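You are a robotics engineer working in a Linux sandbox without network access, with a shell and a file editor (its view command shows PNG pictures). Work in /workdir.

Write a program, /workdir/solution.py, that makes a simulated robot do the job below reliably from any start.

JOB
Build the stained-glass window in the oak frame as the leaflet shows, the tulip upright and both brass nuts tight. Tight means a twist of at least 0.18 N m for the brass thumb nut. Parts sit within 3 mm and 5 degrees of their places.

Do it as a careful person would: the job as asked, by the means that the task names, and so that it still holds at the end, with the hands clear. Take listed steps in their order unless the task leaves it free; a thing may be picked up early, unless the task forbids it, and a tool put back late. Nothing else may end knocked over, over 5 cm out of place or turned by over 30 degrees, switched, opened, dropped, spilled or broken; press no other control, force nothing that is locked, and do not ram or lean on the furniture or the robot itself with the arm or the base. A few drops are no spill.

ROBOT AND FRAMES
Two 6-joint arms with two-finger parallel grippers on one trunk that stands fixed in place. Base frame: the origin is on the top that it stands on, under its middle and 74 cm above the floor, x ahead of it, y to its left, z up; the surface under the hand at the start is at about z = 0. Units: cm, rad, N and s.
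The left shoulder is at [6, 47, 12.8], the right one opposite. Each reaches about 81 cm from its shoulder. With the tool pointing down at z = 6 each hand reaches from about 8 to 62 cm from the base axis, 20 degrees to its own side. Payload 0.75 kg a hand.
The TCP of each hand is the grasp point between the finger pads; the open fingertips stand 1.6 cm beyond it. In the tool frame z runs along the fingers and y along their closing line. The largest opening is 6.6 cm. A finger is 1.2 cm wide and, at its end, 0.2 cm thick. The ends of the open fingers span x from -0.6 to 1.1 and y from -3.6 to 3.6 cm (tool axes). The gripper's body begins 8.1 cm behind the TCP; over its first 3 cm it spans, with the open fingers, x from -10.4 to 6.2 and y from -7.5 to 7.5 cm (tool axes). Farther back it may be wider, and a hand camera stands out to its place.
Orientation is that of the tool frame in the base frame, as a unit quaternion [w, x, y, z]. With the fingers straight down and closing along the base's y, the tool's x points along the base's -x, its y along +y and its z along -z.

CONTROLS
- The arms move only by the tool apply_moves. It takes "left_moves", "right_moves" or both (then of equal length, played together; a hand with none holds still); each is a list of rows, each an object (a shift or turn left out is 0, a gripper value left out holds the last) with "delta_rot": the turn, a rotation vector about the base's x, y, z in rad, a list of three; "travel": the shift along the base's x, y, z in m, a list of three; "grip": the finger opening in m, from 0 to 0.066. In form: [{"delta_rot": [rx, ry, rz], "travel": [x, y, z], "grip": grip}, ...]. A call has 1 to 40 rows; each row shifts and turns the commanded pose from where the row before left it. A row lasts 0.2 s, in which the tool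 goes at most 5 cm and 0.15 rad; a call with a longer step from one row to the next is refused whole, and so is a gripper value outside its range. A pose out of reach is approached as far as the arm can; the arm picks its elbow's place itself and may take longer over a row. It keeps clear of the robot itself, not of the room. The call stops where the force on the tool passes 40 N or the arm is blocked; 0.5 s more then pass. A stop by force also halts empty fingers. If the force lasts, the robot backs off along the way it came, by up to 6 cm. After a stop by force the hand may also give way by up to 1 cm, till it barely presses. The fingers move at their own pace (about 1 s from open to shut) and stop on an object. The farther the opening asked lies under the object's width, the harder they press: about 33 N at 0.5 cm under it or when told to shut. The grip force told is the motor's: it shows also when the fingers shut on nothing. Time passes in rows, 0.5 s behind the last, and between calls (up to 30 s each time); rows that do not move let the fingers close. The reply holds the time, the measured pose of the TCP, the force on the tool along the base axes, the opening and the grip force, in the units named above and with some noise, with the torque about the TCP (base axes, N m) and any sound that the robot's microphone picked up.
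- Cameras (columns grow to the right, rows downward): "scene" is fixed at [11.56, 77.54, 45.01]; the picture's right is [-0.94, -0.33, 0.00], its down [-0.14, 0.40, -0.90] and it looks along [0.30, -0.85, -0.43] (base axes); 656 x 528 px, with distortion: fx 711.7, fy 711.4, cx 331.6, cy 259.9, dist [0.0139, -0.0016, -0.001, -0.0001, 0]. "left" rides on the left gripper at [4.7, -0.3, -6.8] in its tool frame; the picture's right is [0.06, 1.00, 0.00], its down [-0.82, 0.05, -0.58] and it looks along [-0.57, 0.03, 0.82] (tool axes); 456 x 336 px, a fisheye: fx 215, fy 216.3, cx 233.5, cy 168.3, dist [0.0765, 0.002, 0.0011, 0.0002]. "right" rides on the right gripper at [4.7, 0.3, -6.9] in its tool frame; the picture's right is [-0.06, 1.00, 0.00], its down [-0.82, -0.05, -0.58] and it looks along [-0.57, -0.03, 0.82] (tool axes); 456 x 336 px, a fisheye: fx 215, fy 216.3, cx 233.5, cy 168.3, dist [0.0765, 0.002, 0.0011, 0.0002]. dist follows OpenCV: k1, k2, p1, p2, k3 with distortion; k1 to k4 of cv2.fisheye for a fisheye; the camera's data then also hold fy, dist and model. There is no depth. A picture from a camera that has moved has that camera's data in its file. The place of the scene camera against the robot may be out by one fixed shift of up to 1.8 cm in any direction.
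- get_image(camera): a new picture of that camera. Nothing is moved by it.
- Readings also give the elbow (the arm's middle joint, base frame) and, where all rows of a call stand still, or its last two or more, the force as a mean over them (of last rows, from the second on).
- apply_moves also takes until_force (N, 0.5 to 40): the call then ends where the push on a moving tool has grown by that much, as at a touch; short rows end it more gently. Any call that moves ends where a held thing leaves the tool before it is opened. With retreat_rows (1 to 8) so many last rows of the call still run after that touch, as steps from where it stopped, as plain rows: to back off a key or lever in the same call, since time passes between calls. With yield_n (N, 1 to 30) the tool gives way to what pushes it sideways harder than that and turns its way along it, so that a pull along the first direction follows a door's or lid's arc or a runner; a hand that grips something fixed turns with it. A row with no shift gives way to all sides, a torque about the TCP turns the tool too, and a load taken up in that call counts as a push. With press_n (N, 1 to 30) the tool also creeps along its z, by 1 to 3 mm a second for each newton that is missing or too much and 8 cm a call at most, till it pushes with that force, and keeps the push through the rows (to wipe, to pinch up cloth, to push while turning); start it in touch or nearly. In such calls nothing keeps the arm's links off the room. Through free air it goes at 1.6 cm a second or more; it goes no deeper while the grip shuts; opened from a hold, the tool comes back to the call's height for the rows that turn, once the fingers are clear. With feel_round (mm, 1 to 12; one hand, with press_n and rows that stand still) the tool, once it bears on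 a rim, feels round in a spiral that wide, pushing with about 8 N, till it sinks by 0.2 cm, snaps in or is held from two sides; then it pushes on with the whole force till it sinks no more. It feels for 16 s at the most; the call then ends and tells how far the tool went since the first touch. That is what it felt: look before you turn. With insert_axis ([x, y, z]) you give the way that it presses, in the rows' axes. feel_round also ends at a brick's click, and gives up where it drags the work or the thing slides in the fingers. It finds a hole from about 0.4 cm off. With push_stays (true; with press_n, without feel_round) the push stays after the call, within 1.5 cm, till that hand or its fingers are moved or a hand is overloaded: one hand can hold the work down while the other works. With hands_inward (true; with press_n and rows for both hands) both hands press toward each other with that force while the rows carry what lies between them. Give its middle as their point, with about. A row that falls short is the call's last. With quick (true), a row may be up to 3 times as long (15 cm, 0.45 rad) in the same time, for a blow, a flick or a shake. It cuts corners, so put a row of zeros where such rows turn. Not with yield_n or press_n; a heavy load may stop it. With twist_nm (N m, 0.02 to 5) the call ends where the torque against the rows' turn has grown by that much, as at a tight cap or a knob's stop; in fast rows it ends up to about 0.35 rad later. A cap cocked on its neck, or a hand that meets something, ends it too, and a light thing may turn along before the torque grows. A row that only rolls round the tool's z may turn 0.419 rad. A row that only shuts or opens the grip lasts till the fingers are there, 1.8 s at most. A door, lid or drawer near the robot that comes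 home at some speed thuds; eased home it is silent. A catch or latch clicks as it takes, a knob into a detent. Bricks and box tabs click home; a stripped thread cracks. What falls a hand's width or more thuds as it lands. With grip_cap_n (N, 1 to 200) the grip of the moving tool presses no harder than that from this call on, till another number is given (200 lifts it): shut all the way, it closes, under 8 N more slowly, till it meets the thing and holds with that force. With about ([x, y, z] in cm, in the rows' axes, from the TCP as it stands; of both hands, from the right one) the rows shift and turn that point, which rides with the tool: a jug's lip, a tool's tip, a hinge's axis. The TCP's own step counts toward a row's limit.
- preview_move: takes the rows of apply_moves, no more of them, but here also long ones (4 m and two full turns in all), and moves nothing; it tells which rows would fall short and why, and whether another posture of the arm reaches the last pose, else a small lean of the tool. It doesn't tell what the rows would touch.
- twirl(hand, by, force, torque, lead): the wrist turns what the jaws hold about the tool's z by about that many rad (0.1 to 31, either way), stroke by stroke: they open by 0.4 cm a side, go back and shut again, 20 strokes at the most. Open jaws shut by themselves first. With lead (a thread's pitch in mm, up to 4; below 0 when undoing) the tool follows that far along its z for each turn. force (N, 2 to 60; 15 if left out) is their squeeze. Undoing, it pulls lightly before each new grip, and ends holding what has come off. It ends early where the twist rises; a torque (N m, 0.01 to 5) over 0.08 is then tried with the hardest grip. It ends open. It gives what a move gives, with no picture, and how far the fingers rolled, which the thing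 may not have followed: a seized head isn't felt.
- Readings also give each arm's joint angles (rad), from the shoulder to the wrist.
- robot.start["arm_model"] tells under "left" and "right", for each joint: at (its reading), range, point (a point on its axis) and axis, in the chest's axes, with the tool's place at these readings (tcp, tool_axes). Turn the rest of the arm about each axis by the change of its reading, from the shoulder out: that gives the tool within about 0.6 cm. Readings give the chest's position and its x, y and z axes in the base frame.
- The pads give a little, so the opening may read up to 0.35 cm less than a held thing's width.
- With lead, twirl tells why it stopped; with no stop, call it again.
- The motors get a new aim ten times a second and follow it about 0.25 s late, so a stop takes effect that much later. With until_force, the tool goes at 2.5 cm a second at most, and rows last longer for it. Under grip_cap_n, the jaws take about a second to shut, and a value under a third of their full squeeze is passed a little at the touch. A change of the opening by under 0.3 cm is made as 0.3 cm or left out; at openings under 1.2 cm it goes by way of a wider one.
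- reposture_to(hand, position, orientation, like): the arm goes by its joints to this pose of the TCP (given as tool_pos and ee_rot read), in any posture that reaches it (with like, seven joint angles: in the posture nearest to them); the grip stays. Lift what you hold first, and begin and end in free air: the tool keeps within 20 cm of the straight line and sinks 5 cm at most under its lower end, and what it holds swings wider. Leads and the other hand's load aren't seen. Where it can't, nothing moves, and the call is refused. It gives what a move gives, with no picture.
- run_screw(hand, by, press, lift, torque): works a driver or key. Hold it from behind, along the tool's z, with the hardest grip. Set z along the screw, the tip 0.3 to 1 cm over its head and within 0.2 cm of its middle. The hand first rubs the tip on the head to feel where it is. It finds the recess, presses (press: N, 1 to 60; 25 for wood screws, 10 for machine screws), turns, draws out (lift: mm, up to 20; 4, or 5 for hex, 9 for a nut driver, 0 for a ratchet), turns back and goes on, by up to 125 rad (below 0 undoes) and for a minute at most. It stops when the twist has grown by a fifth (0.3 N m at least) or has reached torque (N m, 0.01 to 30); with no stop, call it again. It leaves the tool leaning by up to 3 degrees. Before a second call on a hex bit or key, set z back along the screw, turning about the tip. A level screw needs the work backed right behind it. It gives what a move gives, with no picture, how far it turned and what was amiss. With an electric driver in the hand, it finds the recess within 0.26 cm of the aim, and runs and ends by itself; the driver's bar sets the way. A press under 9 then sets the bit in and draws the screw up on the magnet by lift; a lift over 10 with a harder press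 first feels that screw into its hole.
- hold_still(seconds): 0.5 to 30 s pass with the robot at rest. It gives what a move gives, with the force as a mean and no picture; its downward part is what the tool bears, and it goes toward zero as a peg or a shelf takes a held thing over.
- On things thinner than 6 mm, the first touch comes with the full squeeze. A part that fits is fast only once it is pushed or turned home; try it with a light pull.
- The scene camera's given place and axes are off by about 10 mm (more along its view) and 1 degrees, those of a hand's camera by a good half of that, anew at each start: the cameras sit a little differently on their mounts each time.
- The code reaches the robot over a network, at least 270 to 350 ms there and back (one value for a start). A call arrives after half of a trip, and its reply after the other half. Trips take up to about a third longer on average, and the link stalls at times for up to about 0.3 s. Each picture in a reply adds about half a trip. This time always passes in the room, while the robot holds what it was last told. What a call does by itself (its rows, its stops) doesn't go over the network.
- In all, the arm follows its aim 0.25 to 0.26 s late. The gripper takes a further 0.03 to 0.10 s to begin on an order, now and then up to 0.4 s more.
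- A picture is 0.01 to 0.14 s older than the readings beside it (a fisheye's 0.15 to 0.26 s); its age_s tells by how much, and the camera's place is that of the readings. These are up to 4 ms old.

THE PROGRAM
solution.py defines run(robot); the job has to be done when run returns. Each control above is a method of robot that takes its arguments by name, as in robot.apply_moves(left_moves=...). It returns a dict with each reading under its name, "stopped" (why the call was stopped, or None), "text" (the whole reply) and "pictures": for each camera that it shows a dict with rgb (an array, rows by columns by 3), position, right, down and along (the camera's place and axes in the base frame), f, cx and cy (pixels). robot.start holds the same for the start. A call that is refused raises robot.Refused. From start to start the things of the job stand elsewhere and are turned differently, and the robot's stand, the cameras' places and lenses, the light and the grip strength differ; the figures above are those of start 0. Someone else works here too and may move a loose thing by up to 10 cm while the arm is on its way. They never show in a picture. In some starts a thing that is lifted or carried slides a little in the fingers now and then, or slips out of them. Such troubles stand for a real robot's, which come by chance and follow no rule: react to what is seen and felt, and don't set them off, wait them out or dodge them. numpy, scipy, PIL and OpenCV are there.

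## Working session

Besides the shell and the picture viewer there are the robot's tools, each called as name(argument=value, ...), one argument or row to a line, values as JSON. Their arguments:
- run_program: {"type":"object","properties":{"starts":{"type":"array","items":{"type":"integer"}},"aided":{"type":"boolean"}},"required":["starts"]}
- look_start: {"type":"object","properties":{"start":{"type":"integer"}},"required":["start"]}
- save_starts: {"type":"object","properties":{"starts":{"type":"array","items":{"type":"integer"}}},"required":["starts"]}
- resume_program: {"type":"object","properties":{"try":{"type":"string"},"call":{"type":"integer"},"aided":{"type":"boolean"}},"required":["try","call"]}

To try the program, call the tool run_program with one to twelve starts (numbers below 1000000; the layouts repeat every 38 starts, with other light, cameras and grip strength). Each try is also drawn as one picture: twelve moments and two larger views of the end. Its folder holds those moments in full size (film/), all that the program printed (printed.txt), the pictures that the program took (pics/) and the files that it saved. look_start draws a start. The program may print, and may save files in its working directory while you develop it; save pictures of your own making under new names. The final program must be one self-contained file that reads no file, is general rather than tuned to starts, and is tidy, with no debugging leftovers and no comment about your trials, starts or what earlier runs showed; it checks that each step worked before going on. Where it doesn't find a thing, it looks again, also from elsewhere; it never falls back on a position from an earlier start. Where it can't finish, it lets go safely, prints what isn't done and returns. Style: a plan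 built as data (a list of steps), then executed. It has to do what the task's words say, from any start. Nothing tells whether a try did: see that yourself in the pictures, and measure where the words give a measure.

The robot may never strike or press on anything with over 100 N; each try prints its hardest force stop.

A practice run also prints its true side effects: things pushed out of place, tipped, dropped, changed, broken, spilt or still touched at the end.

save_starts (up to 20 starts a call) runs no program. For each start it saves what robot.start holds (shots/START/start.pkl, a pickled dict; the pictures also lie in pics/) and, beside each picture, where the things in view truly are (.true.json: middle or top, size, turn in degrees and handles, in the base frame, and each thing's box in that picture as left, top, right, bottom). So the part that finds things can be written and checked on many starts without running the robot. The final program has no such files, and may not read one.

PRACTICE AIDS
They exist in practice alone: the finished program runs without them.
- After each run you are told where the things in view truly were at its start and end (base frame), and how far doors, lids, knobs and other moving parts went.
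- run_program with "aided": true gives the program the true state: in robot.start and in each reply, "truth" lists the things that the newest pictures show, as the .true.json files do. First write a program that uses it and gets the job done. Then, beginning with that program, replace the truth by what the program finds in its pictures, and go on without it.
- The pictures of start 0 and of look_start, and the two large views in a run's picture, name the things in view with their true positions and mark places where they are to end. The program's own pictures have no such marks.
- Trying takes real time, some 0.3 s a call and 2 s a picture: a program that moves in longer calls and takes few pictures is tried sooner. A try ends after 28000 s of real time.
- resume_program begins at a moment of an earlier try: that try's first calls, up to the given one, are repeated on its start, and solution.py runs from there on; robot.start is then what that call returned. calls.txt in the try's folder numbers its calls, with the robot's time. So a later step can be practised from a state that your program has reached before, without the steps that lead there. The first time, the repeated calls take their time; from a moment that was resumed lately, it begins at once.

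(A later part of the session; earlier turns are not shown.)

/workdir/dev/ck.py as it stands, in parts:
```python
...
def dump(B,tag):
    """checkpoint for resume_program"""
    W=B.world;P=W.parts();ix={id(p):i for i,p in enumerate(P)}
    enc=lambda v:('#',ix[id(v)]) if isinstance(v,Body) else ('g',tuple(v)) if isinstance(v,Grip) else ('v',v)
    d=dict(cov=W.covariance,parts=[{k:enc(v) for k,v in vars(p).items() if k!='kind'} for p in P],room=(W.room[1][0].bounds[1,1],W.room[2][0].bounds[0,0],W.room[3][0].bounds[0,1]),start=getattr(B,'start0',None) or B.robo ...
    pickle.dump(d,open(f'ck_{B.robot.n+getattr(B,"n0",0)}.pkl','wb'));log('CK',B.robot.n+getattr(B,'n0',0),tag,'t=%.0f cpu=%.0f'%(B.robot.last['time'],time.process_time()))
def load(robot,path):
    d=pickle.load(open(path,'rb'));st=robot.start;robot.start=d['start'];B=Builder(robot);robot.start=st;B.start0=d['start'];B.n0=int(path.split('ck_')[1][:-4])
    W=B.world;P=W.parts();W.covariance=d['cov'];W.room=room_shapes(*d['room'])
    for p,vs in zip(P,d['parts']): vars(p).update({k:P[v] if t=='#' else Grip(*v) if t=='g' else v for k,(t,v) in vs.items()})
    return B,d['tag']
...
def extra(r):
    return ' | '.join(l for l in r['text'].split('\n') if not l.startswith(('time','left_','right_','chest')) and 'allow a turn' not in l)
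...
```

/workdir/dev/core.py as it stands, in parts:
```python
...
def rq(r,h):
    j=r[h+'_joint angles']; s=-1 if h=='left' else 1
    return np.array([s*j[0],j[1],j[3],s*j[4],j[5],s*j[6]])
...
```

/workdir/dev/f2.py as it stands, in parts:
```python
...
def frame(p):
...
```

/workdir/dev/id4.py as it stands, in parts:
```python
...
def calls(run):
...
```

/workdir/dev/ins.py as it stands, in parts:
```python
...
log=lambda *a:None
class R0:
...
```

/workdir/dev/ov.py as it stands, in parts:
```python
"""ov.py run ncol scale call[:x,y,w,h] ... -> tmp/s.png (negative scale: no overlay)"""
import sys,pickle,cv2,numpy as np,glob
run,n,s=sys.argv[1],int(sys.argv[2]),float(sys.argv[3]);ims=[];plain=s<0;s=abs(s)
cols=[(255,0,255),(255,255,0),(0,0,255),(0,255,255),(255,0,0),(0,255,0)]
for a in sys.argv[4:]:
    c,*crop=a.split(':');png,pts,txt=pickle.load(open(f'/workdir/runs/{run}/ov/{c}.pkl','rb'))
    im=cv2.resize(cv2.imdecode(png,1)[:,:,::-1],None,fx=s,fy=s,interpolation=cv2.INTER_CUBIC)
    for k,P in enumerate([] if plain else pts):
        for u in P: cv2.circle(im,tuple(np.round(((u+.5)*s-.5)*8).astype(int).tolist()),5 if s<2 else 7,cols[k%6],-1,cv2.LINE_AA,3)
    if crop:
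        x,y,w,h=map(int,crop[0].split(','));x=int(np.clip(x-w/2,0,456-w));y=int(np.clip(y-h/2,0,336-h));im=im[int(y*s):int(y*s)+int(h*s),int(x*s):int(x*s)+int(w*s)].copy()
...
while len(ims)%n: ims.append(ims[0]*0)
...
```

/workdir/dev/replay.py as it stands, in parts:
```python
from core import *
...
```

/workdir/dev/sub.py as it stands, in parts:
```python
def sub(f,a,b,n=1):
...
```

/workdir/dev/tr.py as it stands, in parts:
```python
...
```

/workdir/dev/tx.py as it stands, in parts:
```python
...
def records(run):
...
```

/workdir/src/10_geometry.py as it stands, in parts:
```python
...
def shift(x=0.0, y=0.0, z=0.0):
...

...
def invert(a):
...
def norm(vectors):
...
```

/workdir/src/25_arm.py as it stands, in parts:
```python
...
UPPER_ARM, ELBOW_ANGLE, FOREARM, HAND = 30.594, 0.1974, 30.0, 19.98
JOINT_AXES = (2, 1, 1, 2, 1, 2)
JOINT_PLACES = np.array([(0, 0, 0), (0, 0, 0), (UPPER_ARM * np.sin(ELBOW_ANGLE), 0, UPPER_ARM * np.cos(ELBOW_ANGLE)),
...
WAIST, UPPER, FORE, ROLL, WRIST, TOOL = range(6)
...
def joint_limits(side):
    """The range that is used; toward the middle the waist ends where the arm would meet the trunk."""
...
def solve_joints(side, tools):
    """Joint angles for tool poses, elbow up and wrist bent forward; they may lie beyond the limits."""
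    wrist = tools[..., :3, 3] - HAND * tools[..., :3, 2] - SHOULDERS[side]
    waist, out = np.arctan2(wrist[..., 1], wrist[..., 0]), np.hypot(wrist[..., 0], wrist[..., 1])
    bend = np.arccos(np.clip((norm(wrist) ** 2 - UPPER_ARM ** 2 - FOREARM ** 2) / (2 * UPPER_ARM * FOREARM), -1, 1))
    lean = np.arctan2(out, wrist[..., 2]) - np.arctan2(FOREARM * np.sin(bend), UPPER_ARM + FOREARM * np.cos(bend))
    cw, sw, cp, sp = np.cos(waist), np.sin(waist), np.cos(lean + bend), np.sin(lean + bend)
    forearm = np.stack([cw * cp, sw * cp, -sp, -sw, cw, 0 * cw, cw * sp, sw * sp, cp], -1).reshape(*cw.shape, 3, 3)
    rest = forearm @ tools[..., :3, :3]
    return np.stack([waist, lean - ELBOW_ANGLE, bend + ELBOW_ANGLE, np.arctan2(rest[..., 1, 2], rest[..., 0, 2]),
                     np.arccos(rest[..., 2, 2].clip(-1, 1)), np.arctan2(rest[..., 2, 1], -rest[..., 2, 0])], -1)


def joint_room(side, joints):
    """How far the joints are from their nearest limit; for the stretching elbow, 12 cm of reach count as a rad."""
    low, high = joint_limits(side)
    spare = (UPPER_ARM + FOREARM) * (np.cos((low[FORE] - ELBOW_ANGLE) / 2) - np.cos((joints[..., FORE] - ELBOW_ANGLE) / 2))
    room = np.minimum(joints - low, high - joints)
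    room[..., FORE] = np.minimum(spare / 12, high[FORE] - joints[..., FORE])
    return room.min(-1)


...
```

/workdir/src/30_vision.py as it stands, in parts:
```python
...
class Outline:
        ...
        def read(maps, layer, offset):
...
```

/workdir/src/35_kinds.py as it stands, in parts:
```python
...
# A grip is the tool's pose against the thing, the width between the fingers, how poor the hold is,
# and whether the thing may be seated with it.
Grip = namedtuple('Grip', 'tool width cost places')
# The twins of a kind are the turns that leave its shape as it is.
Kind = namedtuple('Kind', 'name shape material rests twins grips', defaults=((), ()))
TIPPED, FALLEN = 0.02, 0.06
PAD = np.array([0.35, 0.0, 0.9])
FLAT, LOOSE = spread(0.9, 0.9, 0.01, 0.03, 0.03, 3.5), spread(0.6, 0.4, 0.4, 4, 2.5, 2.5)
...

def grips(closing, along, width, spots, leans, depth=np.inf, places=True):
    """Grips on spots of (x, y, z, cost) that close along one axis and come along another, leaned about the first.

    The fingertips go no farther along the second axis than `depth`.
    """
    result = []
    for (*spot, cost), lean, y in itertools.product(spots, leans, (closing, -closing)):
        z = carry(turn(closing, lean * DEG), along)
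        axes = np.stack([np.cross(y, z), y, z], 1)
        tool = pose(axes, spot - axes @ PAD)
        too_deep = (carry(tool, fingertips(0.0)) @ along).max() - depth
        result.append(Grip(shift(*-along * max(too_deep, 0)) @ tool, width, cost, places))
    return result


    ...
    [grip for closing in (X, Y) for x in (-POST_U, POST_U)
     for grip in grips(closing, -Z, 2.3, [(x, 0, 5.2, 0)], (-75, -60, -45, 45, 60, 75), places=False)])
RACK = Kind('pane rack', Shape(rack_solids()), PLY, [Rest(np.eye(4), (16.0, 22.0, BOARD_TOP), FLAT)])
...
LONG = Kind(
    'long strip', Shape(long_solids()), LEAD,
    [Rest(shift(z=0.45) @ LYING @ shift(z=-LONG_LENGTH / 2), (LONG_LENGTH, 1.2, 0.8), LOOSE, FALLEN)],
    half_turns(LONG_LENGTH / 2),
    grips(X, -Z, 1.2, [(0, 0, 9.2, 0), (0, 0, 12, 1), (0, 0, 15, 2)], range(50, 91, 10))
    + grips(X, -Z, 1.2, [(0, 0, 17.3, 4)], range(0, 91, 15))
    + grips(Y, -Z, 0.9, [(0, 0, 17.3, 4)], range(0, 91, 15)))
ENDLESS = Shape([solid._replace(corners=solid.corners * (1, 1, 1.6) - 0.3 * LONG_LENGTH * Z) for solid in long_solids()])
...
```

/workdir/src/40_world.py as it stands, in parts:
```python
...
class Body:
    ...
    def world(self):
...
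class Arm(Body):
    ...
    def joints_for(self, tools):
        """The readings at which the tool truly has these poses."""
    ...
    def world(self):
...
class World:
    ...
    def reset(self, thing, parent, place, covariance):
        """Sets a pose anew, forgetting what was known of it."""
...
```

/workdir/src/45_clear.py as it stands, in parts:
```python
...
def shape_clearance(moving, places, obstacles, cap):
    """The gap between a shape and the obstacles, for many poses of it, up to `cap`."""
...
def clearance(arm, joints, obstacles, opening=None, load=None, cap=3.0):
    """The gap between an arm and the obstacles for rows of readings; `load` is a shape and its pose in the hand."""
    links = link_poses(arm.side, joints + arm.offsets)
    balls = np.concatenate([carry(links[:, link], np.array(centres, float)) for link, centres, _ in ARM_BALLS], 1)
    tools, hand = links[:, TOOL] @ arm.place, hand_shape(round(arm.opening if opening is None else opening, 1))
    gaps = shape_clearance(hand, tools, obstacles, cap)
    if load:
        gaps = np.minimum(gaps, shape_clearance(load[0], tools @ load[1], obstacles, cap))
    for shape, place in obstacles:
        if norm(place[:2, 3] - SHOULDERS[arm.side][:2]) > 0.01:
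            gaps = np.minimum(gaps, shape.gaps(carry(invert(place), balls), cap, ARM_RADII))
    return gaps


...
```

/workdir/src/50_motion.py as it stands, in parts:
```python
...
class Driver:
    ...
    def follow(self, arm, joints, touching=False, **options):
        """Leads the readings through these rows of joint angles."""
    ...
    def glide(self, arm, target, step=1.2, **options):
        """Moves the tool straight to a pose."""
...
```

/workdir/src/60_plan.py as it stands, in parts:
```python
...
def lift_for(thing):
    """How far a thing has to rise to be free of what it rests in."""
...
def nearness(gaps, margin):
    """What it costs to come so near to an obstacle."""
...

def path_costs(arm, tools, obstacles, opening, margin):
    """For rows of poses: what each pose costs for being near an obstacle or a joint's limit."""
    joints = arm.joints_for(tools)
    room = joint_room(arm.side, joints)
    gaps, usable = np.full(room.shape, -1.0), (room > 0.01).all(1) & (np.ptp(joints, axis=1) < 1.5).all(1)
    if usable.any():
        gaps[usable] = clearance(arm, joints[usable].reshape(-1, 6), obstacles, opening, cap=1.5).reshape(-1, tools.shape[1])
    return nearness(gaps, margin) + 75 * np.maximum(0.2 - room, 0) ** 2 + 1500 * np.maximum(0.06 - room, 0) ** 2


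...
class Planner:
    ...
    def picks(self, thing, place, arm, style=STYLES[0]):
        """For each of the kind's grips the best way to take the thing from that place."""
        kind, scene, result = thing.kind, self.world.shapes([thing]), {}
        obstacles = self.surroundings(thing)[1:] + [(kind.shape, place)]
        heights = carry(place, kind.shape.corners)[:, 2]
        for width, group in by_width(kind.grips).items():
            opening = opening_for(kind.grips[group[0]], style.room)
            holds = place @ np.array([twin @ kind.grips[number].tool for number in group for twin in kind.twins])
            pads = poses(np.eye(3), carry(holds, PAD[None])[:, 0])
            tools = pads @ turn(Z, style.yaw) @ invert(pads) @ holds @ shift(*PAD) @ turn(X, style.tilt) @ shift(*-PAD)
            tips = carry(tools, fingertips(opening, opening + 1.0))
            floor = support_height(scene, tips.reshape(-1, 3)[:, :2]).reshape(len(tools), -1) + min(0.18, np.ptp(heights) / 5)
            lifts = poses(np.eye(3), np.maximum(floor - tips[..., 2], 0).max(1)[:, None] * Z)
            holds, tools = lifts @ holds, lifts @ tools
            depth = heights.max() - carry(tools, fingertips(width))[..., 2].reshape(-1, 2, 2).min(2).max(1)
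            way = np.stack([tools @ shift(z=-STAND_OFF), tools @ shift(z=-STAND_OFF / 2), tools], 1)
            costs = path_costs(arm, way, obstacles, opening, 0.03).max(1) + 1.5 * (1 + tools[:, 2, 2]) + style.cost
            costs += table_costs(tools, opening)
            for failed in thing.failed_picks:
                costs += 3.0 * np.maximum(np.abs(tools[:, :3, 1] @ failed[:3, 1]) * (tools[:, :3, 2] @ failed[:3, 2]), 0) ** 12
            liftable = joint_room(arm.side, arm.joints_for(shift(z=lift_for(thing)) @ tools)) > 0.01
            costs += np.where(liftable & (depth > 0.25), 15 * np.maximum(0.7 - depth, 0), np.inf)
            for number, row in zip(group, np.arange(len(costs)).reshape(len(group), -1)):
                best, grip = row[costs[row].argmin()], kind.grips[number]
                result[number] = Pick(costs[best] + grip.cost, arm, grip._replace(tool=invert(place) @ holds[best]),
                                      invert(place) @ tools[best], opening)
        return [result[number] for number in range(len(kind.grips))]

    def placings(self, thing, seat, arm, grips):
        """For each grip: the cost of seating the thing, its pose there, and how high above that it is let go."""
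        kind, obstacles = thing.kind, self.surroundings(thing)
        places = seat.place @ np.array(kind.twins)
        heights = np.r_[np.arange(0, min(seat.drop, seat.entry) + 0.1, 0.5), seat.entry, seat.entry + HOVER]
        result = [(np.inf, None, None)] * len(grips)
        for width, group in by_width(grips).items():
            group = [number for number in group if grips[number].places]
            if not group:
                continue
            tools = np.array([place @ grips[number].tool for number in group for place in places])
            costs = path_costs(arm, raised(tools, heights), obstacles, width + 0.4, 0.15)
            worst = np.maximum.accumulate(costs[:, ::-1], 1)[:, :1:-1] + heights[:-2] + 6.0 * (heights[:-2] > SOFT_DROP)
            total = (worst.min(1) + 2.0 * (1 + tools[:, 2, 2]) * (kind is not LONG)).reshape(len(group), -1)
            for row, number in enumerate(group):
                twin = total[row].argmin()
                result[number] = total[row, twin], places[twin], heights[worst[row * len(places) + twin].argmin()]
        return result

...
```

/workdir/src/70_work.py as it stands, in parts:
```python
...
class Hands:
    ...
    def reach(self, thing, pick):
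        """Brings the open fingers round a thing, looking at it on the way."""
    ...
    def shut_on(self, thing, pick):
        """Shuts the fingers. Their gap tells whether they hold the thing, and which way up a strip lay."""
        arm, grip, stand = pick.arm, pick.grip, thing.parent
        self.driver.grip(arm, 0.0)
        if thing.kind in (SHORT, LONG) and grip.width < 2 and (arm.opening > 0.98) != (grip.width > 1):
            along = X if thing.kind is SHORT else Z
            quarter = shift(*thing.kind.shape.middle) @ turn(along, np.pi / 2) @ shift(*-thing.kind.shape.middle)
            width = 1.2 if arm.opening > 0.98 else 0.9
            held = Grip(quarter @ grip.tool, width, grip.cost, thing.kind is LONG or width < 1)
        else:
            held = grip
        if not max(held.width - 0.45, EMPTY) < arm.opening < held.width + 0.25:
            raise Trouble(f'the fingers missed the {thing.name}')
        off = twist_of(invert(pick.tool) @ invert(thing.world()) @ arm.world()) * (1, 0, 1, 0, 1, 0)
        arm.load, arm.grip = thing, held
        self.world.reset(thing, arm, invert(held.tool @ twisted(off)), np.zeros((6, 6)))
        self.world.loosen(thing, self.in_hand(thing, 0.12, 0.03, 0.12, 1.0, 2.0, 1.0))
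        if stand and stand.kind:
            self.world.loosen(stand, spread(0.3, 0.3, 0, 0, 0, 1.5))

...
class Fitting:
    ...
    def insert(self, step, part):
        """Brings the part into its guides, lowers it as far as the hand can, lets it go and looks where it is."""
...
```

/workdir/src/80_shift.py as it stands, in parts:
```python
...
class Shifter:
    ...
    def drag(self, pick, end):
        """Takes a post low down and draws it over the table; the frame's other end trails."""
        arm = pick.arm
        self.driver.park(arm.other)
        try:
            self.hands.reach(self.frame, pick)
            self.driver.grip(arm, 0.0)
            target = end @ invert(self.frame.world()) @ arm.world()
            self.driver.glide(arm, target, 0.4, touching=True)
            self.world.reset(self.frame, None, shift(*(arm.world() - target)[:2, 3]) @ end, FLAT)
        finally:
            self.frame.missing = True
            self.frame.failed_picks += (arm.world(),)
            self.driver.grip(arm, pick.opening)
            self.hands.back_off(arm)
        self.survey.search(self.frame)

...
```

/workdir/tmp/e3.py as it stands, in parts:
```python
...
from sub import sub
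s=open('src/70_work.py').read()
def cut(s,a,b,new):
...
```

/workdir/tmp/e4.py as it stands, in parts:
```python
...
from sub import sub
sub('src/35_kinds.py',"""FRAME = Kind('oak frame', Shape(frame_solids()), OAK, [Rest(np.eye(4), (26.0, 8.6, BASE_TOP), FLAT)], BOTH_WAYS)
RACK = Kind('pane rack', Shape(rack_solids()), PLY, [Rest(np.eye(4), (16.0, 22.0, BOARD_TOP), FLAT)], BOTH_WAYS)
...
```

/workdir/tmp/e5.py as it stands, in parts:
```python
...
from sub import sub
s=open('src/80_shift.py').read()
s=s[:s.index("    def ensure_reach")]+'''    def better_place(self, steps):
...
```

```bash
cd /workdir; grep -A45 "STEP 8" runs/021_start443/log.txt | grep -v "   try" | cut -c1-260; grep -h " located" runs/021*/log.txt | wc -l; for d in runs/02[01]*; do awk '/^STEP/{s=$2} /stroke/{k=1;l=$0} / located/{if(k&&s>=12){n=split(l,a,"\\[\\("); print FILENAME,s,$0,a[n]};k=0}' $d/log.txt; done
```

```text
STEP 8 amber pane
CK 515 8 t=1451 cpu=130
  pic 515 r  oa0.84 lo0.00 lo0.71 sh0.58 sh0.65 sh0.66 sh0.28 sh0.25 sh0.23 sh0.22 sh0.24 sh0.23 sh0.25
  reach 516 amber pane [31.68 22.3   4.6 ] right w 0.4 open 2.4 cost 7.08 askew [0. 0. 0.] misses 0
  pic 520 r  pa0.73 am0.62
  pic 522 r  pa0.75 am0.58
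  shut 524 0.29 lean 50 [-0.15  0.    0.13 -0.   -0.04 -0.  ]
    held-err 526 [ 0.15 -0.03 -0.06] tilt 1 2
  hold 526 0.29 [ 0.01 -0.   -0.2   0.   -0.04  0.  ]
  pic 526 r  am0.36 am0.36
    held-err 528 [ 0.11 -0.24 -0.14] tilt 3 6
  hold 528 0.29 [ 0.01 -0.   -0.2   0.   -0.04  0.  ]
  pic 528 r  am0.30 am0.30
  STOP 530 out of reach 
    held-err 531 [ 0.22 -0.26 -0.11] tilt 7 8
  hold 531 0.29 [ 0.01 -0.   -0.2   0.   -0.04  0.  ]
CK 531 (8, 'held') t=1488 cpu=132
  pic 531 r  am0.35 am0.44
 over 532 release 1.5 lean 41 frame-err [0.07 0.1 ]
  see 533 left True 16.34 [-0.03  0.97  0.23]
    held-err 534 [-1.6  -0.34 -1.72] tilt 35 9
    TRUTH 534 tulip pane [25.4 18.9  4.6] -85.0 4
    TRUTH 534 amber pane [41.7 28.9  4.6] -85.0 4
  hold 534 0.29 [ 0.01  0.   -0.2   0.   -0.04  0.  ]
  pic 534 r  am0.24 am0.25
    held-err 535 [-1.6  -0.34 -1.62] tilt 35 9
  pic 535 l  oa0.70 oa0.71 lo0.89 lo0.88 am0.24 am0.29
    at 536 -0.03 [-0.2  -0.22] z [7.49 7.44] F [0.09 0.29 2.22]
    held-err 537 [-1.32 -0.27 -1.9 ] tilt 43 0
    TRUTH 537 pane rack [33.3 23.8  1. ] -85.0 0
  hold 537 0.29 [ 0.01  0.   -0.2   0.   -0.04  0.  ]
  pic 537 r  am0.36 am0.32
    held-err 538 [-1.32 -0.27 -1.8 ] tilt 43 0
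   aim 0 [0. 0.]
  pic 538 l  oa0.75 lo0.87 lo0.87 am0.10 am0.21
    at 539 -0.14 [-0.09 -0.1 ] z [7.91 7.89] F [0.13 0.64 2.29]
    at 540 0.07 [0.08 0.11] z [7.86 7.88] F [-0.02  0.66  2.21]
    at 541 -0.03 [0.05 0.04] z [8.01 8.01] F [-0.09  0.78  2.37]
    at 542 -0.06 [0.06 0.04] z [7.27 7.27] F [0.45 2.06 2.04]
    at 543 0.01 [0.02 0.  ] z [6.45 6.41] F [-0.17  0.26  2.05]
    at 544 -0.02 [0.31 0.35] z [5.26 5.28] F [-1.91  0.21  7.11]
    at 545 -0.23 [0.24 0.28] z [9.08 9.04] F [ 0.66  1.03 -3.65]
TROUBLE 545 the amber pane jams
CK 545 (8, 'trouble') t=1529 cpu=135
CK 545 (8, 'held') t=1529 cpu=135
 over 547 release 1.5 lean 50 frame-err [0.06 0.06]
141
runs/020_start380/log.txt 12  located 717 [ 0.01 -0.09  0.22  0.47 -0.09  0.04] 20.7, 132.0)]
runs/020_start380/log.txt 13  located 820 [-0.04  0.    0.14  0.08 -0.15  0.09] 20.7, -65.0), (20.7, -114.0)]
runs/020_start383/log.txt 12  located 636 [ 0.08 -0.08  0.37  0.69 -0.38  0.05] 20.8, 155.0)]
runs/020_start383/log.txt 13  located 739 [-0.06 -0.01  0.01  0.6   0.87  0.05] 20.7, 124.0), (20.7, -53.0)]
runs/020_start386/log.txt 12  located 727 [ 0.09  0.03  0.33 -0.08  0.19 -0.09] 20.7, 79.0)]
runs/020_start392/log.txt 12  located 2228 [ 0.05  0.05 -0.04  0.25  0.44  0.  ] 20.7, -37.0)]
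runs/020_start392/log.txt 13  located 2390 [-0.05  0.02  0.08 -0.5   1.01 -0.11] 20.8, 153.0), (20.7, -169.0)]
runs/020_start399/log.txt 12  located 675 [ 0.1   0.02  0.37  0.52  0.68 -0.05] 20.7, 49.0)]
runs/020_start399/log.txt 13  located 832 [ 0.   -0.07  0.06  1.07 -0.75  0.1 ] 20.7, -75.0), (20.7, -153.0)]
runs/020_start401/log.txt 12  located 1159 [-0.02 -0.03  0.03 -0.02  0.37 -0.  ] 20.7, 148.0)]
runs/020_start401/log.txt 12  located 1245 [-0.01 -0.    0.15  0.67  0.22 -0.  ] 20.7, 144.0)]
runs/020_start401/log.txt 12  located 1362 [-0.03  0.05  0.1   0.22  1.13 -0.13] 20.7, 140.0)]
runs/020_start401/log.txt 12  located 1470 [ 0.   -0.01  0.09  0.42 -0.08 -0.01] 20.7, 139.0)]
runs/020_start401/log.txt 12  located 1552 [ 0.    0.    0.18  0.85  0.28 -0.25] 20.7, 138.0)]
runs/020_start401/log.txt 12  located 1660 [ 0.01 -0.04  0.04 -0.94 -0.72 -0.22] 20.7, 136.0)]
runs/020_start401/log.txt 12  located 1743 [ 0.02 -0.01  0.15  1.61  0.44  0.23] 20.7, 136.0)]
runs/020_start401/log.txt 12  located 1847 [-0.02  0.04  0.09  0.21 -0.95  0.01] 20.7, 134.0)]
runs/020_start406/log.txt 12  located 726 [-0.05 -0.    0.14  0.46 -0.42  0.08] 20.8, 105.0)]
runs/020_start406/log.txt 13  located 833 [-0.05 -0.01  0.16 -0.39  0.56 -0.1 ] 20.7, -92.0), (20.7, -59.0)]
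runs/020_start413/log.txt 12  located 764 [ 0.01 -0.02  0.14 -0.08  0.01 -0.18] 20.7, -154.0)]
runs/020_start413/log.txt 13  located 940 [-0.    0.06  0.23 -0.53  0.56 -0.09] 20.7, 42.0), (20.7, 10.0)]
runs/020_start413/log.txt 13  located 1029 [ 0.02  0.06  0.23 -0.26  0.51  0.04] 20.7, 39.0), (20.7, 10.0)]
runs/020_start413/log.txt 13  located 1108 [ 0.15  0.14  0.31 -0.82  0.87 -0.01] 20.7, 37.0), (20.7, 11.0)]
runs/020_start413/log.txt 13  located 1182 [-0.03 -0.1   0.26 -0.78  0.49  0.03] 20.7, 35.0), (20.7, 11.0)]
runs/020_start413/log.txt 13  located 1279 [ 0.03 -0.18 -0.3   0.28  1.45  0.02] 20.7, 33.0), (20.7, 12.0)]
runs/020_start413/log.txt 13  located 1332 [-0.1   0.02  0.16 -0.44 -1.07 -0.27] 20.7, 31.0), (20.7, 12.0)]
runs/021_start420/log.txt 12  located 793 [ 0.02 -0.06  0.1  -0.21  0.13  0.01] 20.7, 170.0)]
runs/021_start420/log.txt 13  located 952 [-0.08  0.03  0.09 -0.01 -0.7  -0.02] 20.7, 170.0), (20.7, -61.0)]
runs/021_start423/log.txt 12  located 815 [ 0.06 -0.02  0.11 -0.06 -0.52  0.1 ] 20.7, -160.0)]
runs/021_start423/log.txt 13  located 887 [-0.02 -0.03  0.43  0.15  0.39 -0.15] 21.2, -115.0), (20.7, -160.0)]
runs/021_start425/log.txt 12  located 848 [-0.11  0.12  0.66  0.5  -0.27 -0.15] 21.1, 3.0)]
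runs/021_start425/log.txt 12  located 897 [ 0.03 -0.03  0.22 -0.24  0.44 -0.2 ] 21.0, -87.0)]
runs/021_start425/log.txt 12  located 964 [-0.   -0.06 -0.01  0.38  0.58 -0.03] 20.7, 38.0)]
runs/021_start429/log.txt 12  located 722 [0.01 0.11 0.28 0.51 0.9  0.02] 21.0, -131.0)]
runs/021_start429/log.txt 13  located 848 [ 0.01  0.04  0.04 -0.39  0.33  0.06] 20.9, 108.0), (20.7, 15.0)]
runs/021_start445/log.txt 12  located 752 [ 0.02 -0.04  0.13  0.86  0.21  0.06] 20.7, 55.0)]
runs/021_start446/log.txt 12  located 677 [ 0.04  0.02  0.07 -0.39  0.08 -0.01] 20.7, 176.0)]
runs/021_start446/log.txt 13  located 781 [-0.   -0.02  0.08 -0.32  0.04  0.1 ] 20.7, 55.0), (20.7, 176.0)]
runs/021_start447/log.txt 12  located 607 [ 0.01  0.05  0.04 -0.09  0.22 -0.06] 20.7, 154.0)]
runs/021_start447/log.txt 13  located 715 [-0.   -0.01  0.14  0.14 -0.76 -0.1 ] 20.7, 140.0), (20.7, -96.0)]
```

```bash
cd /workdir/dev; cat > t.py <<'E'
from ins import *
R=records('021_start443')
for i in range(519,534):
    n,k,r=R[i]
    if n=='apply_moves':
        print(i,np.sum([m.get('travel',[0,0,0]) for m in k.get('right_moves',[{}])],0)*100,r['right_tool_pos'],rq(r,'right'),joint_room('right',rq(r,'right')),r['right_ft_force'],extra(r)[:150])
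B,_=load(R0(None),'/workdir/runs/021_start443/ck_515.pkl');print(B.world.arms[1].offsets)
E
python3 t.py
```

```text
519 [0.48 0.02 0.11] [31.75, 16.87, 11.16] [ 1.06  0.85  0.83  0.64  0.83 -0.91] 0.2361742451203096 [-6.6, -10.3, -1.1] 
521 [-0.29  1.96 -1.56] [31.82, 18.67, 9.57] [ 1.07  0.96  0.69  0.61  0.85 -0.85] 0.13448060935679526 [-5.4, -10.1, -0.2] 
523 [-0.25  1.99 -1.6 ] [31.67, 20.79, 7.92] [ 1.09  1.11  0.44  0.56  0.91 -0.77] 0.019815739804962196 [-1.8, -4.6, 1.8] 
524 [0 0 0] [31.55, 20.84, 7.81] [ 1.1   1.11  0.44  0.56  0.91 -0.77] 0.02134638066041951 [0.0, -0.9, 2.4] 
525 [-0.36 -1.   -1.78] [31.48, 20.41, 9.02] [ 1.09  1.14  0.34  0.52  1.01 -0.69] -0.00438293539616983 [-1.5, -5.0, 10.8] 
527 [-0.38 -1.38 -1.59] [31.28, 19.39, 9.01] [ 1.09  1.14  0.32  0.49  1.09 -0.64] -0.007348407974656845 [1.9, 5.0, 17.9] 
529 [-0.41 -1.47 -2.86] [31.58, 19.21, 8.95] [ 1.08  1.15  0.3   0.5   1.1  -0.6 ] -0.010292127056279141 [4.9, 6.3, 33.5] right hand out of reach, approached as far as the arm can: row 3 (row 3: joint 2 at its end (1 is at the shoulder); short by 1.1 cm and 0.035 rad)
532 [  9.86 -27.76  19.69] [40.48, -9.98, 21.24] [ 1.    0.14  1.62 -0.61  0.87  1.09] 0.31300000000000006 [1.0, 2.2, 2.0] 
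533 [0 0 0] [40.46, -9.98, 21.14] [ 1.    0.14  1.62 -0.61  0.87  1.09] 0.31300000000000006 [0.7, 0.8, 2.2] 
[-0.01 -0.    0.01  0.04 -0.01 -0.05]
```

```bash
cd /workdir; grep -h -A12 " DRAG" runs/021_start455/log.txt runs/021_start440/log.txt | grep -v "   try\|  pic" | cut -c1-200 | head -60; cd dev; cat > t.py <<'E'
from ins import *
for run in ('021_start455',):
  R=records(run)
  L=[int(l.split()[1]) for l in open(f'/workdir/runs/{run}/log.txt') if l.startswith(' DRAG')]
  for c in L[:3]:
    for i in range(c+6,c+14):
        n,k,r=R[i]
        if n=='apply_moves':
            s='right' if 'right_moves' in k else 'left'
            print(i,s,np.sum([m.get('travel',[0,0,0]) for m in k[s+'_moves']],0)*100,r[s+'_tool_pos'],r[s+'_grip_width'],r[s+'_ft_force'],extra(r)[:150])
    print()
E
python3 t.py
```

```text
 DRAG 26 [12.88  0.37] [-10.9    0.     5.95] [14.92 -1.84]
  reach 26 oak frame [12.88  0.37 10.95] right w 2.3 open 4.3 cost 1.11 askew [0. 0. 0.] misses 0
 SEARCH 37 oak frame [13.73 -1.51 10.95]
  see 40 right True 27.83 [ 0.   -0.02  1.  ]
    TRUTH 41 oak frame [14.  -1.7 11. ] -74.0 0
  see 42 right True 26.4 [-0.01 -0.04  1.  ]
 found 43 [13.83 -1.33 10.95] [0. 0. 1.]
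--
 DRAG 43 [13.83 -1.33] [-10.3   -0.6    5.95] [14.56 -1.96]
  reach 43 oak frame [13.83 -1.33 10.95] right w 2.3 open 4.3 cost 1.94 askew [0. 0. 0.] misses 1
 SEARCH 55 oak frame [13.64 -1.51 10.95]
  see 57 right True 26.92 [-0.08 -0.03  1.  ]
  see 59 right True 27.36 [-0.08 -0.01  1.  ]
 found 60 [13.89 -1.33 10.95] [-0.  0.  1.]
 dragged 60 [13.89 -1.33] [-0.3   0.95]
 DRAG 60 [13.89 -1.33] [-10.9   -0.     5.95] [14.54 -1.97]
  reach 60 oak frame [13.89 -1.33 10.95] right w 2.3 open 4.3 cost 4.1 askew [0. 0. 0.] misses 2
 SEARCH 72 oak frame [13.53 -1.56 10.95]
  see 75 right True 26.63 [-0.06 -0.09  0.99]
  see 77 right True 28.17 [ 0.01 -0.02  1.  ]
 found 78 [13.89 -1.35 10.95] [-0.  0.  1.]
 dragged 78 [13.89 -1.35] [-0.3   0.95]
 DRAG 78 [13.89 -1.35] [-10.3   -0.6    5.95] [14.53 -1.97]
  reach 78 oak frame [13.89 -1.35 10.95] right w 2.3 open 4.3 cost 5.12 askew [0. 0. 0.] misses 3
 SEARCH 90 oak frame [13.61 -1.52 10.95]
  see 93 right True 26.67 [ 0.   -0.17  0.99]
  see 95 right True 28.11 [ 0.07 -0.07  1.  ]
 found 96 [13.89 -1.35 10.95] [-0.  0.  1.]
 dragged 96 [13.89 -1.35] [-0.3   0.95]
--
 DRAG 27 [31.93  1.87] [10.3  -0.6   5.95] [28.91  2.45]
  reach 27 oak frame [31.93  1.87 10.95] right w 2.3 open 4.3 cost 1.32 askew [0. 0. 0.] misses 0
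 SEARCH 38 oak frame [32.15  0.59 10.95]
  see 41 left True 26.03 [0.03 0.   1.  ]
  see 43 left True 26.39 [-0.02 -0.02  1.  ]
 found 44 [31.92  1.83 10.95] [0. 0. 1.]
 dragged 44 [31.93  1.83] [0.99 0.15]
 DRAG 44 [31.93  1.83] [-10.3   -0.78   5.77] [28.72  2.82]
  reach 45 oak frame [31.92  1.83 10.95] right w 2.3 open 4.3 cost 3.82 askew [0. 0. 0.] misses 1
 SEARCH 58 oak frame [31.34  2.1  10.95]
  see 61 left True 25.94 [ 0.01 -0.    1.  ]
    TRUTH 62 oak frame [31.   0.6 11. ] -169.0 0
  see 63 left True 26.37 [0.05 0.02 1.  ]
 found 64 [30.98  0.85 10.95] [0. 0. 1.]
--
 DRAG 64 [30.98  0.85] [10.3  -0.6   5.95] [29.14  1.7 ]
  reach 65 oak frame [30.98  0.85 10.95] right w 2.3 open 4.3 cost 5.46 askew [0. 0. 0.] misses 2
 SEARCH 76 oak frame [31.22  0.5  10.95]
  see 79 left True 26.35 [ 0.01 -0.05  1.  ]
    TRUTH 80 oak frame [31.   1.2 11. ] -166.0 0
  see 81 left True 27.02 [0.   0.04 1.  ]
 found 82 [30.98  1.34 10.95] [0. 0. 1.]
--
 DRAG 82 [30.98  1.34] [-10.3   -0.78   5.77] [28.7   3.11]
  reach 83 oak frame [30.98  1.34 10.95] right w 2.3 open 4.3 cost 7.65 askew [0. 0. 0.] misses 3
 SEARCH 94 oak frame [30.36  2.66 10.95]
  see 97 left True 26.46 [-0.05  0.02  1.  ]
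    TRUTH 98 oak frame [37.   0.2 11. ] -150.0 0
  see 99 left True 26.68 [-0.03 -0.02  1.  ]
33 right [-0.52  2.3  -1.18] [14.11, -10.5, 6.17] 4.3 [-0.7, -3.3, 2.1] 
34 right [0 0 0] [14.13, -10.47, 6.15] 2.19 [-0.3, -6.0, 4.4] 
35 right [ 3.57 -2.01 -0.1 ] [16.38, -12.1, 6.06] 2.21 [-8.5, 2.6, 0.7] 
36 right [0 0 0] [17.48, -12.48, 5.99] 4.3 [-2.6, -3.0, 0.8] 
37 right [ 1.05 -4.44  2.52] [18.81, -16.59, 8.32] 4.3 [3.5, 3.6, -4.4] 
38 right [0 0 0] [18.78, -16.62, 8.31] 6.6 [3.3, 2.2, -4.3] 
39 right [-1.77 14.32 13.39] [17.07, -2.51, 21.79] 6.6 [-3.3, -7.9, -3.1] 

49 right [-1.77 -0.66 -0.54] [19.94, -11.19, 7.35] 4.3 [6.7, 8.4, -3.6] 
51 right [-2.22 -0.57 -1.51] [17.84, -11.8, 5.89] 4.3 [5.1, 7.6, -2.5] 
52 right [0 0 0] [17.7, -11.66, 5.87] 2.37 [4.5, 9.0, 0.3] 
53 right [ 1.24 -0.33 -0.81] [17.89, -11.59, 5.88] 2.37 [-9.3, -3.1, 0.0] 
54 right [0 0 0] [18.85, -12.13, 5.86] 4.28 [-2.8, -3.0, 0.4] 
55 right [4.07 1.34 2.56] [22.8, -10.72, 8.33] 4.28 [-1.5, -2.9, 1.1] 
56 right [0 0 0] [22.86, -10.68, 8.32] 6.58 [-1.7, -0.9, 1.0] 

66 right [-0.53  1.92 -1.29] [17.02, -14.46, 7.11] 4.28 [-3.1, -3.2, 2.0] 
68 right [-0.63  2.31 -1.37] [16.46, -12.18, 5.77] 4.28 [-2.3, -4.8, 1.8] 
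69 right [0 0 0] [16.55, -12.15, 5.75] 2.19 [-2.1, -9.3, 4.2] 
70 right [ 1.26 -0.52 -0.01] [16.64, -12.22, 5.75] 2.23 [-9.2, 0.4, 1.7] 
71 right [0 0 0] [17.6, -12.53, 5.69] 4.32 [-2.6, -2.7, 1.1] 
72 right [ 1.22 -4.22  2.63] [19.07, -16.48, 8.12] 4.32 [3.9, 3.6, -3.5] 
73 right [0 0 0] [19.02, -16.56, 8.19] 6.6 [3.2, 1.7, -3.5] 
```

```bash
cd /workdir; cat dev/sub.py; cat > tmp/e1.py <<'E'
import sys;sys.path.insert(0,'/workdir/dev')
from sub import sub
sub('src/25_arm.py','''JOINT_AXES = (2, 1, 1, 2, 1, 2)''','''LEAST_BEND, LEAST_RADIUS = 0.1326, 6.0
JOINT_AXES = (2, 1, 1, 2, 1, 2)''')
sub('src/25_arm.py','''    """Joint angles for tool poses, elbow up and wrist bent forward; they may lie beyond the limits."""''',
'''    """Joint angles for tool poses, elbow up and wrist bent forward.

    They may lie beyond the limits; the elbow does so the more, the farther a pose is out of reach.
    """''')
sub('src/25_arm.py','''    bend = np.arccos(np.clip((norm(wrist) ** 2 - UPPER_ARM ** 2 - FOREARM ** 2) / (2 * UPPER_ARM * FOREARM), -1, 1))
''','''    cosine = (norm(wrist) ** 2 - UPPER_ARM ** 2 - FOREARM ** 2) / (2 * UPPER_ARM * FOREARM)
    bend = np.arccos(np.clip(cosine, -1, np.cos(LEAST_BEND)))
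    elbow = bend + ELBOW_ANGLE - np.maximum(cosine - np.cos(LEAST_BEND), 0) / np.sin(LEAST_BEND)
''')
sub('src/25_arm.py','''lean - ELBOW_ANGLE, bend + ELBOW_ANGLE, np''','''lean - ELBOW_ANGLE, elbow, np''')
sub('src/25_arm.py','''def joint_room(side, joints):
    """How far the joints are from their nearest limit; for the stretching elbow, 12 cm of reach count as a rad."""
    low, high = joint_limits(side)
    spare = (UPPER_ARM + FOREARM) * (np.cos((low[FORE] - ELBOW_ANGLE) / 2) - np.cos((joints[..., FORE] - ELBOW_ANGLE) / 2))
    room = np.minimum(joints - low, high - joints)
    room[..., FORE] = np.minimum(spare / 12, high[FORE] - joints[..., FORE])
    return room.min(-1)
''','''def wrist_leeway(joints):
    """How much nearer the wrist may come to the waist's axis, on which the waist would have to spin."""
    lean = joints[..., UPPER]
    return UPPER_ARM * np.sin(lean + ELBOW_ANGLE) + FOREARM * np.sin(lean + joints[..., FORE]) - LEAST_RADIUS


def joint_room(side, joints):
    """How far the joints are from their nearest limit; 12 cm of the arm's reach count as a rad."""
    low, high = joint_limits(side)
    bend = joints[..., FORE] - ELBOW_ANGLE
    spare = (UPPER_ARM + FOREARM) / 8 * (bend * np.abs(bend) - (low[FORE] - ELBOW_ANGLE) ** 2)
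    room = np.minimum(joints - low, high - joints)
    room[..., FORE] = np.minimum(np.minimum(spare, wrist_leeway(joints) - 2.0) / 12, high[FORE] - joints[..., FORE])
    return room.min(-1)
''')
sub('src/45_clear.py','''    gaps = shape_clearance(hand, tools, obstacles, cap)
''','''    gaps = np.minimum(shape_clearance(hand, tools, obstacles, cap), wrist_leeway(joints))
''')
# seating cost
sub('src/35_kinds.py','''# and whether the thing may be seated with it.
Grip = namedtuple('Grip', 'tool width cost places')''','''# and how hard it is to seat the thing with it.
Grip = namedtuple('Grip', 'tool width cost seating')''')
sub('src/35_kinds.py','''TIPPED, FALLEN = 0.02, 0.06''','''TIPPED, FALLEN, NEVER = 0.02, 0.06, np.inf''')
sub('src/35_kinds.py','''depth=np.inf, places=True)''','''depth=np.inf, seating=0.0)''')
sub('src/35_kinds.py','''width, cost, places))''','''width, cost, seating))''')
s=open('src/35_kinds.py').read().replace('places=False','seating=NEVER');open('src/35_kinds.py','w').write(s)
sub('src/35_kinds.py','''    grips(X, -Z, 1.2, [(0, 0, 9.2, 0), (0, 0, 12, 1), (0, 0, 15, 2)], range(50, 91, 10))
    + grips(X, -Z, 1.2, [(0, 0, 17.3, 4)], range(0, 91, 15))
    + grips(Y, -Z, 0.9, [(0, 0, 17.3, 4)], range(0, 91, 15)))''','''    [grip for height, seating in ((9.2, 0), (12, 2), (15, 12))
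     for grip in grips(X, -Z, 1.2, [(0, 0, height, (height - 9.2) / 3)], range(50, 91, 10), seating=seating)]
    + grips(X, -Z, 1.2, [(0, 0, 17.3, 3)], range(0, 91, 15), seating=18)
    + grips(Y, -Z, 0.9, [(0, 0, 17.3, 3)], range(0, 91, 15), seating=18))''')
sub('src/60_plan.py','''if grips[number].places]''','''if grips[number].seating < NEVER]''')
sub('src/60_plan.py','''                result[number] = total[row, twin], places[twin], heights[worst[row * len(places) + twin].argmin()]''',
'''                release = heights[worst[row * len(places) + twin].argmin()]
                result[number] = total[row, twin] + grips[number].seating, places[twin], release''')
sub('src/70_work.py','''thing.kind is LONG or width < 1)''','''grip.seating if thing.kind is LONG else 0 if width < 1 else NEVER)''')
sub('src/60_plan.py','''def path_costs(''','''def strain(room):
    """What it costs to come so near to a joint's limit."""
    return np.where(room > 0.01, 75 * np.maximum(0.2 - room, 0) ** 2 + 2500 * np.maximum(0.07 - room, 0) ** 2, np.inf)


def path_costs(''')
sub('src/60_plan.py','''    return nearness(gaps, margin) + 75 * np.maximum(0.2 - room, 0) ** 2 + 1500 * np.maximum(0.06 - room, 0) ** 2''',
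'''    return nearness(gaps, margin) + strain(room)''')
sub('src/60_plan.py','''            liftable = joint_room(arm.side, arm.joints_for(shift(z=lift_for(thing)) @ tools)) > 0.01
            costs += np.where(liftable & (depth > 0.25), 15 * np.maximum(0.7 - depth, 0), np.inf)''',
'''            costs += strain(joint_room(arm.side, arm.joints_for(shift(z=lift_for(thing)) @ tools))) / 2
            costs += np.where(depth > 0.25, 15 * np.maximum(0.7 - depth, 0), np.inf)''')
# drag
sub('src/80_shift.py','''            target = end @ invert(self.frame.world()) @ arm.world()
            self.driver.glide(arm, target, 0.4, touching=True)
            self.world.reset(self.frame, None, shift(*(arm.world() - target)[:2, 3]) @ end, FLAT)
''','''            target, lead = end @ invert(self.frame.world()) @ arm.world(), np.zeros(2)
            for _ in range(5):
                self.driver.glide(arm, shift(*lead) @ target, 0.4, touching=True)
                lag = (target - arm.world())[:2, 3]
                lead += lag * min(1, 1.5 / norm(lag))
                if norm(lag) < 0.4:
                    break
            self.world.reset(self.frame, None, shift(*-lag) @ end, FLAT)
            self.driver.follow(arm, np.tile(arm.joints, (2, 1)), touching=True)
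''')
E
python3 tmp/e1.py; cat dev/lay3.py; cat dev/fr4.py
```

```text
def sub(f,a,b,n=1):
    f='/workdir/'+f;s=open(f).read();assert s.count(a)>=1,(f,a);assert n==0 or s.count(a)==1,('many',f,a);open(f,'w').write(s.replace(a,b))
"""dry run of the planner over a layout"""
from lay2 import *
PASS=pickle.load(open('passes.pkl','rb')) if os.path.exists('passes.pkl') else {}
def dry(i,verbose=False,frame=None):
    W,S=world_of(i);P=Planner(W);P.passes=PASS;out=[];t0=time.process_time();C=np.zeros((6,6))
    if frame is not None: S.frame.place=frame(S.frame.place)
    for k,step in enumerate(PLAN):
        seat=seat_of(step,S.frame);c=[t for t in W.things if t.name==step.part and not t.built and t.known()]
        O=P.outlook(c[0],seat);th=c[0];tag='';tot=0
        if not np.isfinite(min(o.min() for o in O.values())): tag='NOSEAT'
        else:
          for n in range(8):
            if not isinstance(th.parent,Arm):
                t2,pk=P.choose(c,O)
                if pk is None: tag+='NOPICK(%.0f,%.0f)'%tuple(th.middle()[:2]);break
                th=t2;c=[th];arm,held=pk.arm,pk.grip;tw=twist_of(invert(pk.tool)@held.tool)
                if norm(tw[3:])>.01: tag+='a'
                if held.width==6: tag+='e'
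                if n==0: tot=pk.cost
                arm.joints=arm.joints_for(shift(z=3)@th.world()@held.tool);W.reset(th,arm,invert(held.tool),C)
            own,_,rel=P.placings(th,seat,arm,[held])[0];pk,m=P.takeover(th,arm,held,O,own);pl=P.stopover(th,arm,held,O,pk.cost if pk else own)
            if pl is not None: tag+='p';W.reset(th,None,pl,C)
            elif pk: tag+='h';arm.joints=m;pl=th.world();arm,held=pk.arm,pk.grip;arm.joints=arm.joints_for(pl@held.tool);W.reset(th,arm,invert(held.tool),C)
            else:
                if not np.isfinite(own): tag+='STUCK'
                elif rel>7.5: tag+='d%.1f'%rel
                if np.isfinite(own): tot-=rel+6*(rel>7.5)
                break
          else: tag+='LOOP'
        W.reset(th,S.frame,step.place,C)
        if step.action=='screw':
            try:
                pk,a=P.stroke(th,seat)
                if a<3: tag+='s%d/%d'%(a/DEG,np.arccos(-pk.tool[2,2])/DEG)
            except Trouble: tag+='NOTURN'
        th.built=True
        if tot>14: tag+='$%d'%tot
        if tag: out.append(f'{k}{step.part[0].upper()}:'+tag)
    F=S.frame.world();print(i,'F(%.0f,%.0f;%.0f)'%(*F[:2,3],np.arctan2(F[1,0],F[0,0])/DEG%180),' '.join(out),'%.0fs'%(time.process_time()-t0),flush=True)
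if __name__=='__main__':
    for i in map(int,sys.argv[1:]): dry(i)
    pickle.dump(PASS,open('passes.pkl','wb'))
from lay3 import *
i=int(sys.argv[1])
for dx,dy,a in eval(sys.argv[2]):
    print((dx,dy,a),end=' ');dry(i,frame=lambda P:shift(dx,dy)@P@turn(Z,a*DEG))
```

```bash
cd /workdir/dev; rm passes.pkl; (python3 lay3.py $(seq 0 37) > ../tmp/lay_new.txt 2>&1 &) ; cd ..; python3 dev/ov.py 021_start425 2 1.5 147 150; grep -A22 "CK 142" runs/021_start425/log.txt | cut -c1-200
```

```text
CK 142 (2, 'held') t=411 cpu=39
  pic 142 l  bl0.43 bl0.34
 over 143 release 6.5 lean 41 frame-err [-0.01 -0.38]
  see 145 right True 15.59 [-0.39  0.89  0.22]
    held-err 146 [-0.95 -0.62  1.36] tilt 14 0
  hold 146 0.29 [  1.57  -0.    -1.29 115.09  -0.   137.19]
  pic 146 l  bl0.24 bl0.29
    held-err 147 [-0.95 -0.62  1.36] tilt 14 0
  pic 147 r  oa0.59 oa0.58 lo0.67 lo0.54 bl0.36 bl0.40
    at 148 0.06 [-0.05 -0.06] z [17.02 17.01] F [-0.17 -3.57  4.51]
    held-err 149 [-0.98 -0.6   1.38] tilt 13 0
  hold 149 0.29 [  1.57  -0.    -1.29 115.09  -0.   137.19]
  pic 149 l  bl0.21 bl0.25
    held-err 150 [-0.98 -0.6   1.38] tilt 13 0
   aim 0 [0. 0.]
  pic 150 r  oa0.56 oa0.58 lo0.67 lo0.55 bl0.22 bl0.42
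    at 151 -0.11 [-0.07 -0.09] z [17.17 17.1 ] F [ 0.25 -8.14 12.32]
    at 152 -0.14 [-0.03 -0.03] z [17.15 17.07] F [-0.39 -6.34 14.48]
    at 153 -0.02 [0.04 0.03] z [17.11 17.03] F [-1.2  -5.76 16.92]
    at 154 0.0 [0.41 0.39] z [17.04 16.88] F [-2.69 -5.51 24.74]
    at 155 0.09 [0.59 0.55] z [16.97 16.87] F [-5.98  7.39 14.95]
   aim 1 [0. 0.]
    at 156 1.02 [0.48 0.4 ] z [16.67 16.74] F [-3.83 -6.74 19.68]
```

View /workdir/tmp/s.png

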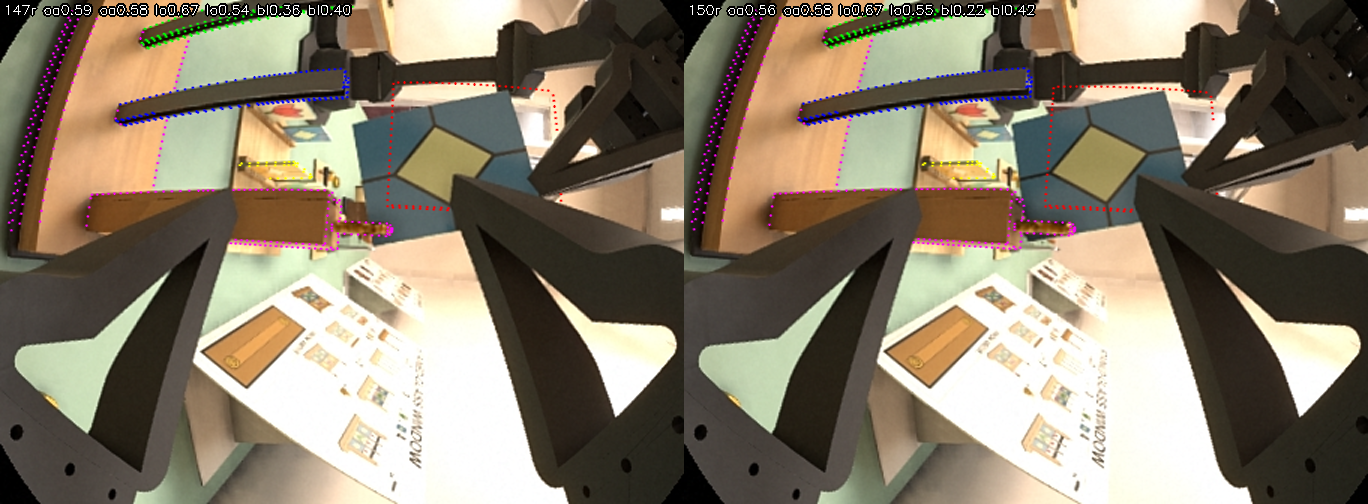

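```bash
cd /workdir/dev; cat replay.py | head -40; cat > hv.py <<'E'
"""collects, for each insertion of runs 020/021, the filter state before the first watch and its pictures -> tmp/held/*.pkl"""
from ins import *
os.makedirs('/workdir/tmp/held',exist_ok=True)
for d in sorted(glob.glob('/workdir/runs/02[01]_start*')):
    run=os.path.basename(d);R=records(run);L=open(d+'/log.txt').read()
    for m in re.finditer(r"CK (\d+) \((\d+), 'held'\)",L):
        ck,k=int(m[1]),int(m[2]);i=ck+1;calls=[];pics=0
        while i<len(R) and pics<4:
            n,kk,r=R[i];calls.append(R[i]);pics+=n=='get_image';i+=1
            if n=='apply_moves' and any('grip' in x and x['grip']<.06 for v in kk.values() if isinstance(v,list) for x in v): break
        if pics>=2: pickle.dump((run,ck,k,R[ck],calls),open(f'/workdir/tmp/held/{run}_{ck:04d}_{k}.pkl','wb'))
E
python3 hv.py; ls ../tmp/held | wc -l; cat ../tmp/lay_new.txt
```

```text
from core import *
from tr import truth
def records(run):
    out=[]
    with open(f'/workdir/runs/{run}/rec.pkl','rb') as f:
        while True:
            try: name,k,r=pickle.load(f)
            except Exception: return out
            out.append((name,k,r))
def unpack(p): return {**p,'rgb':cv2.imdecode(p['rgb'],1)}
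def tp(t): return shift(*t['centre'][:2])@turn(Z,t['yaw']*DEG)
def survey_views(run,each=None):
    R=records(run);st=dict(R[0][2]);st['pictures']={c:unpack(p) for c,p in st['pictures'].items()}
    W=World(st);D=Driver(None,W);E=Eyes(None,W,D);V=[];A={a.side:a for a in W.arms}
    def got(v):
        V.append(v)
        if each: each(E,v)
    for a in W.arms: got(E.snap(a,st['pictures'][a.side]))
    for name,k,r in R[1:]:
        if name=='get_image': got(E.snap(A[k['camera']],unpack(r['pictures'][k['camera']])))
        else: D.take(r)
    return W,E,V
314
0 F(37,-0;88) 4B:d10.0 16s
1 F(34,-1;90) 0L:h$17 4B:h 7s
```

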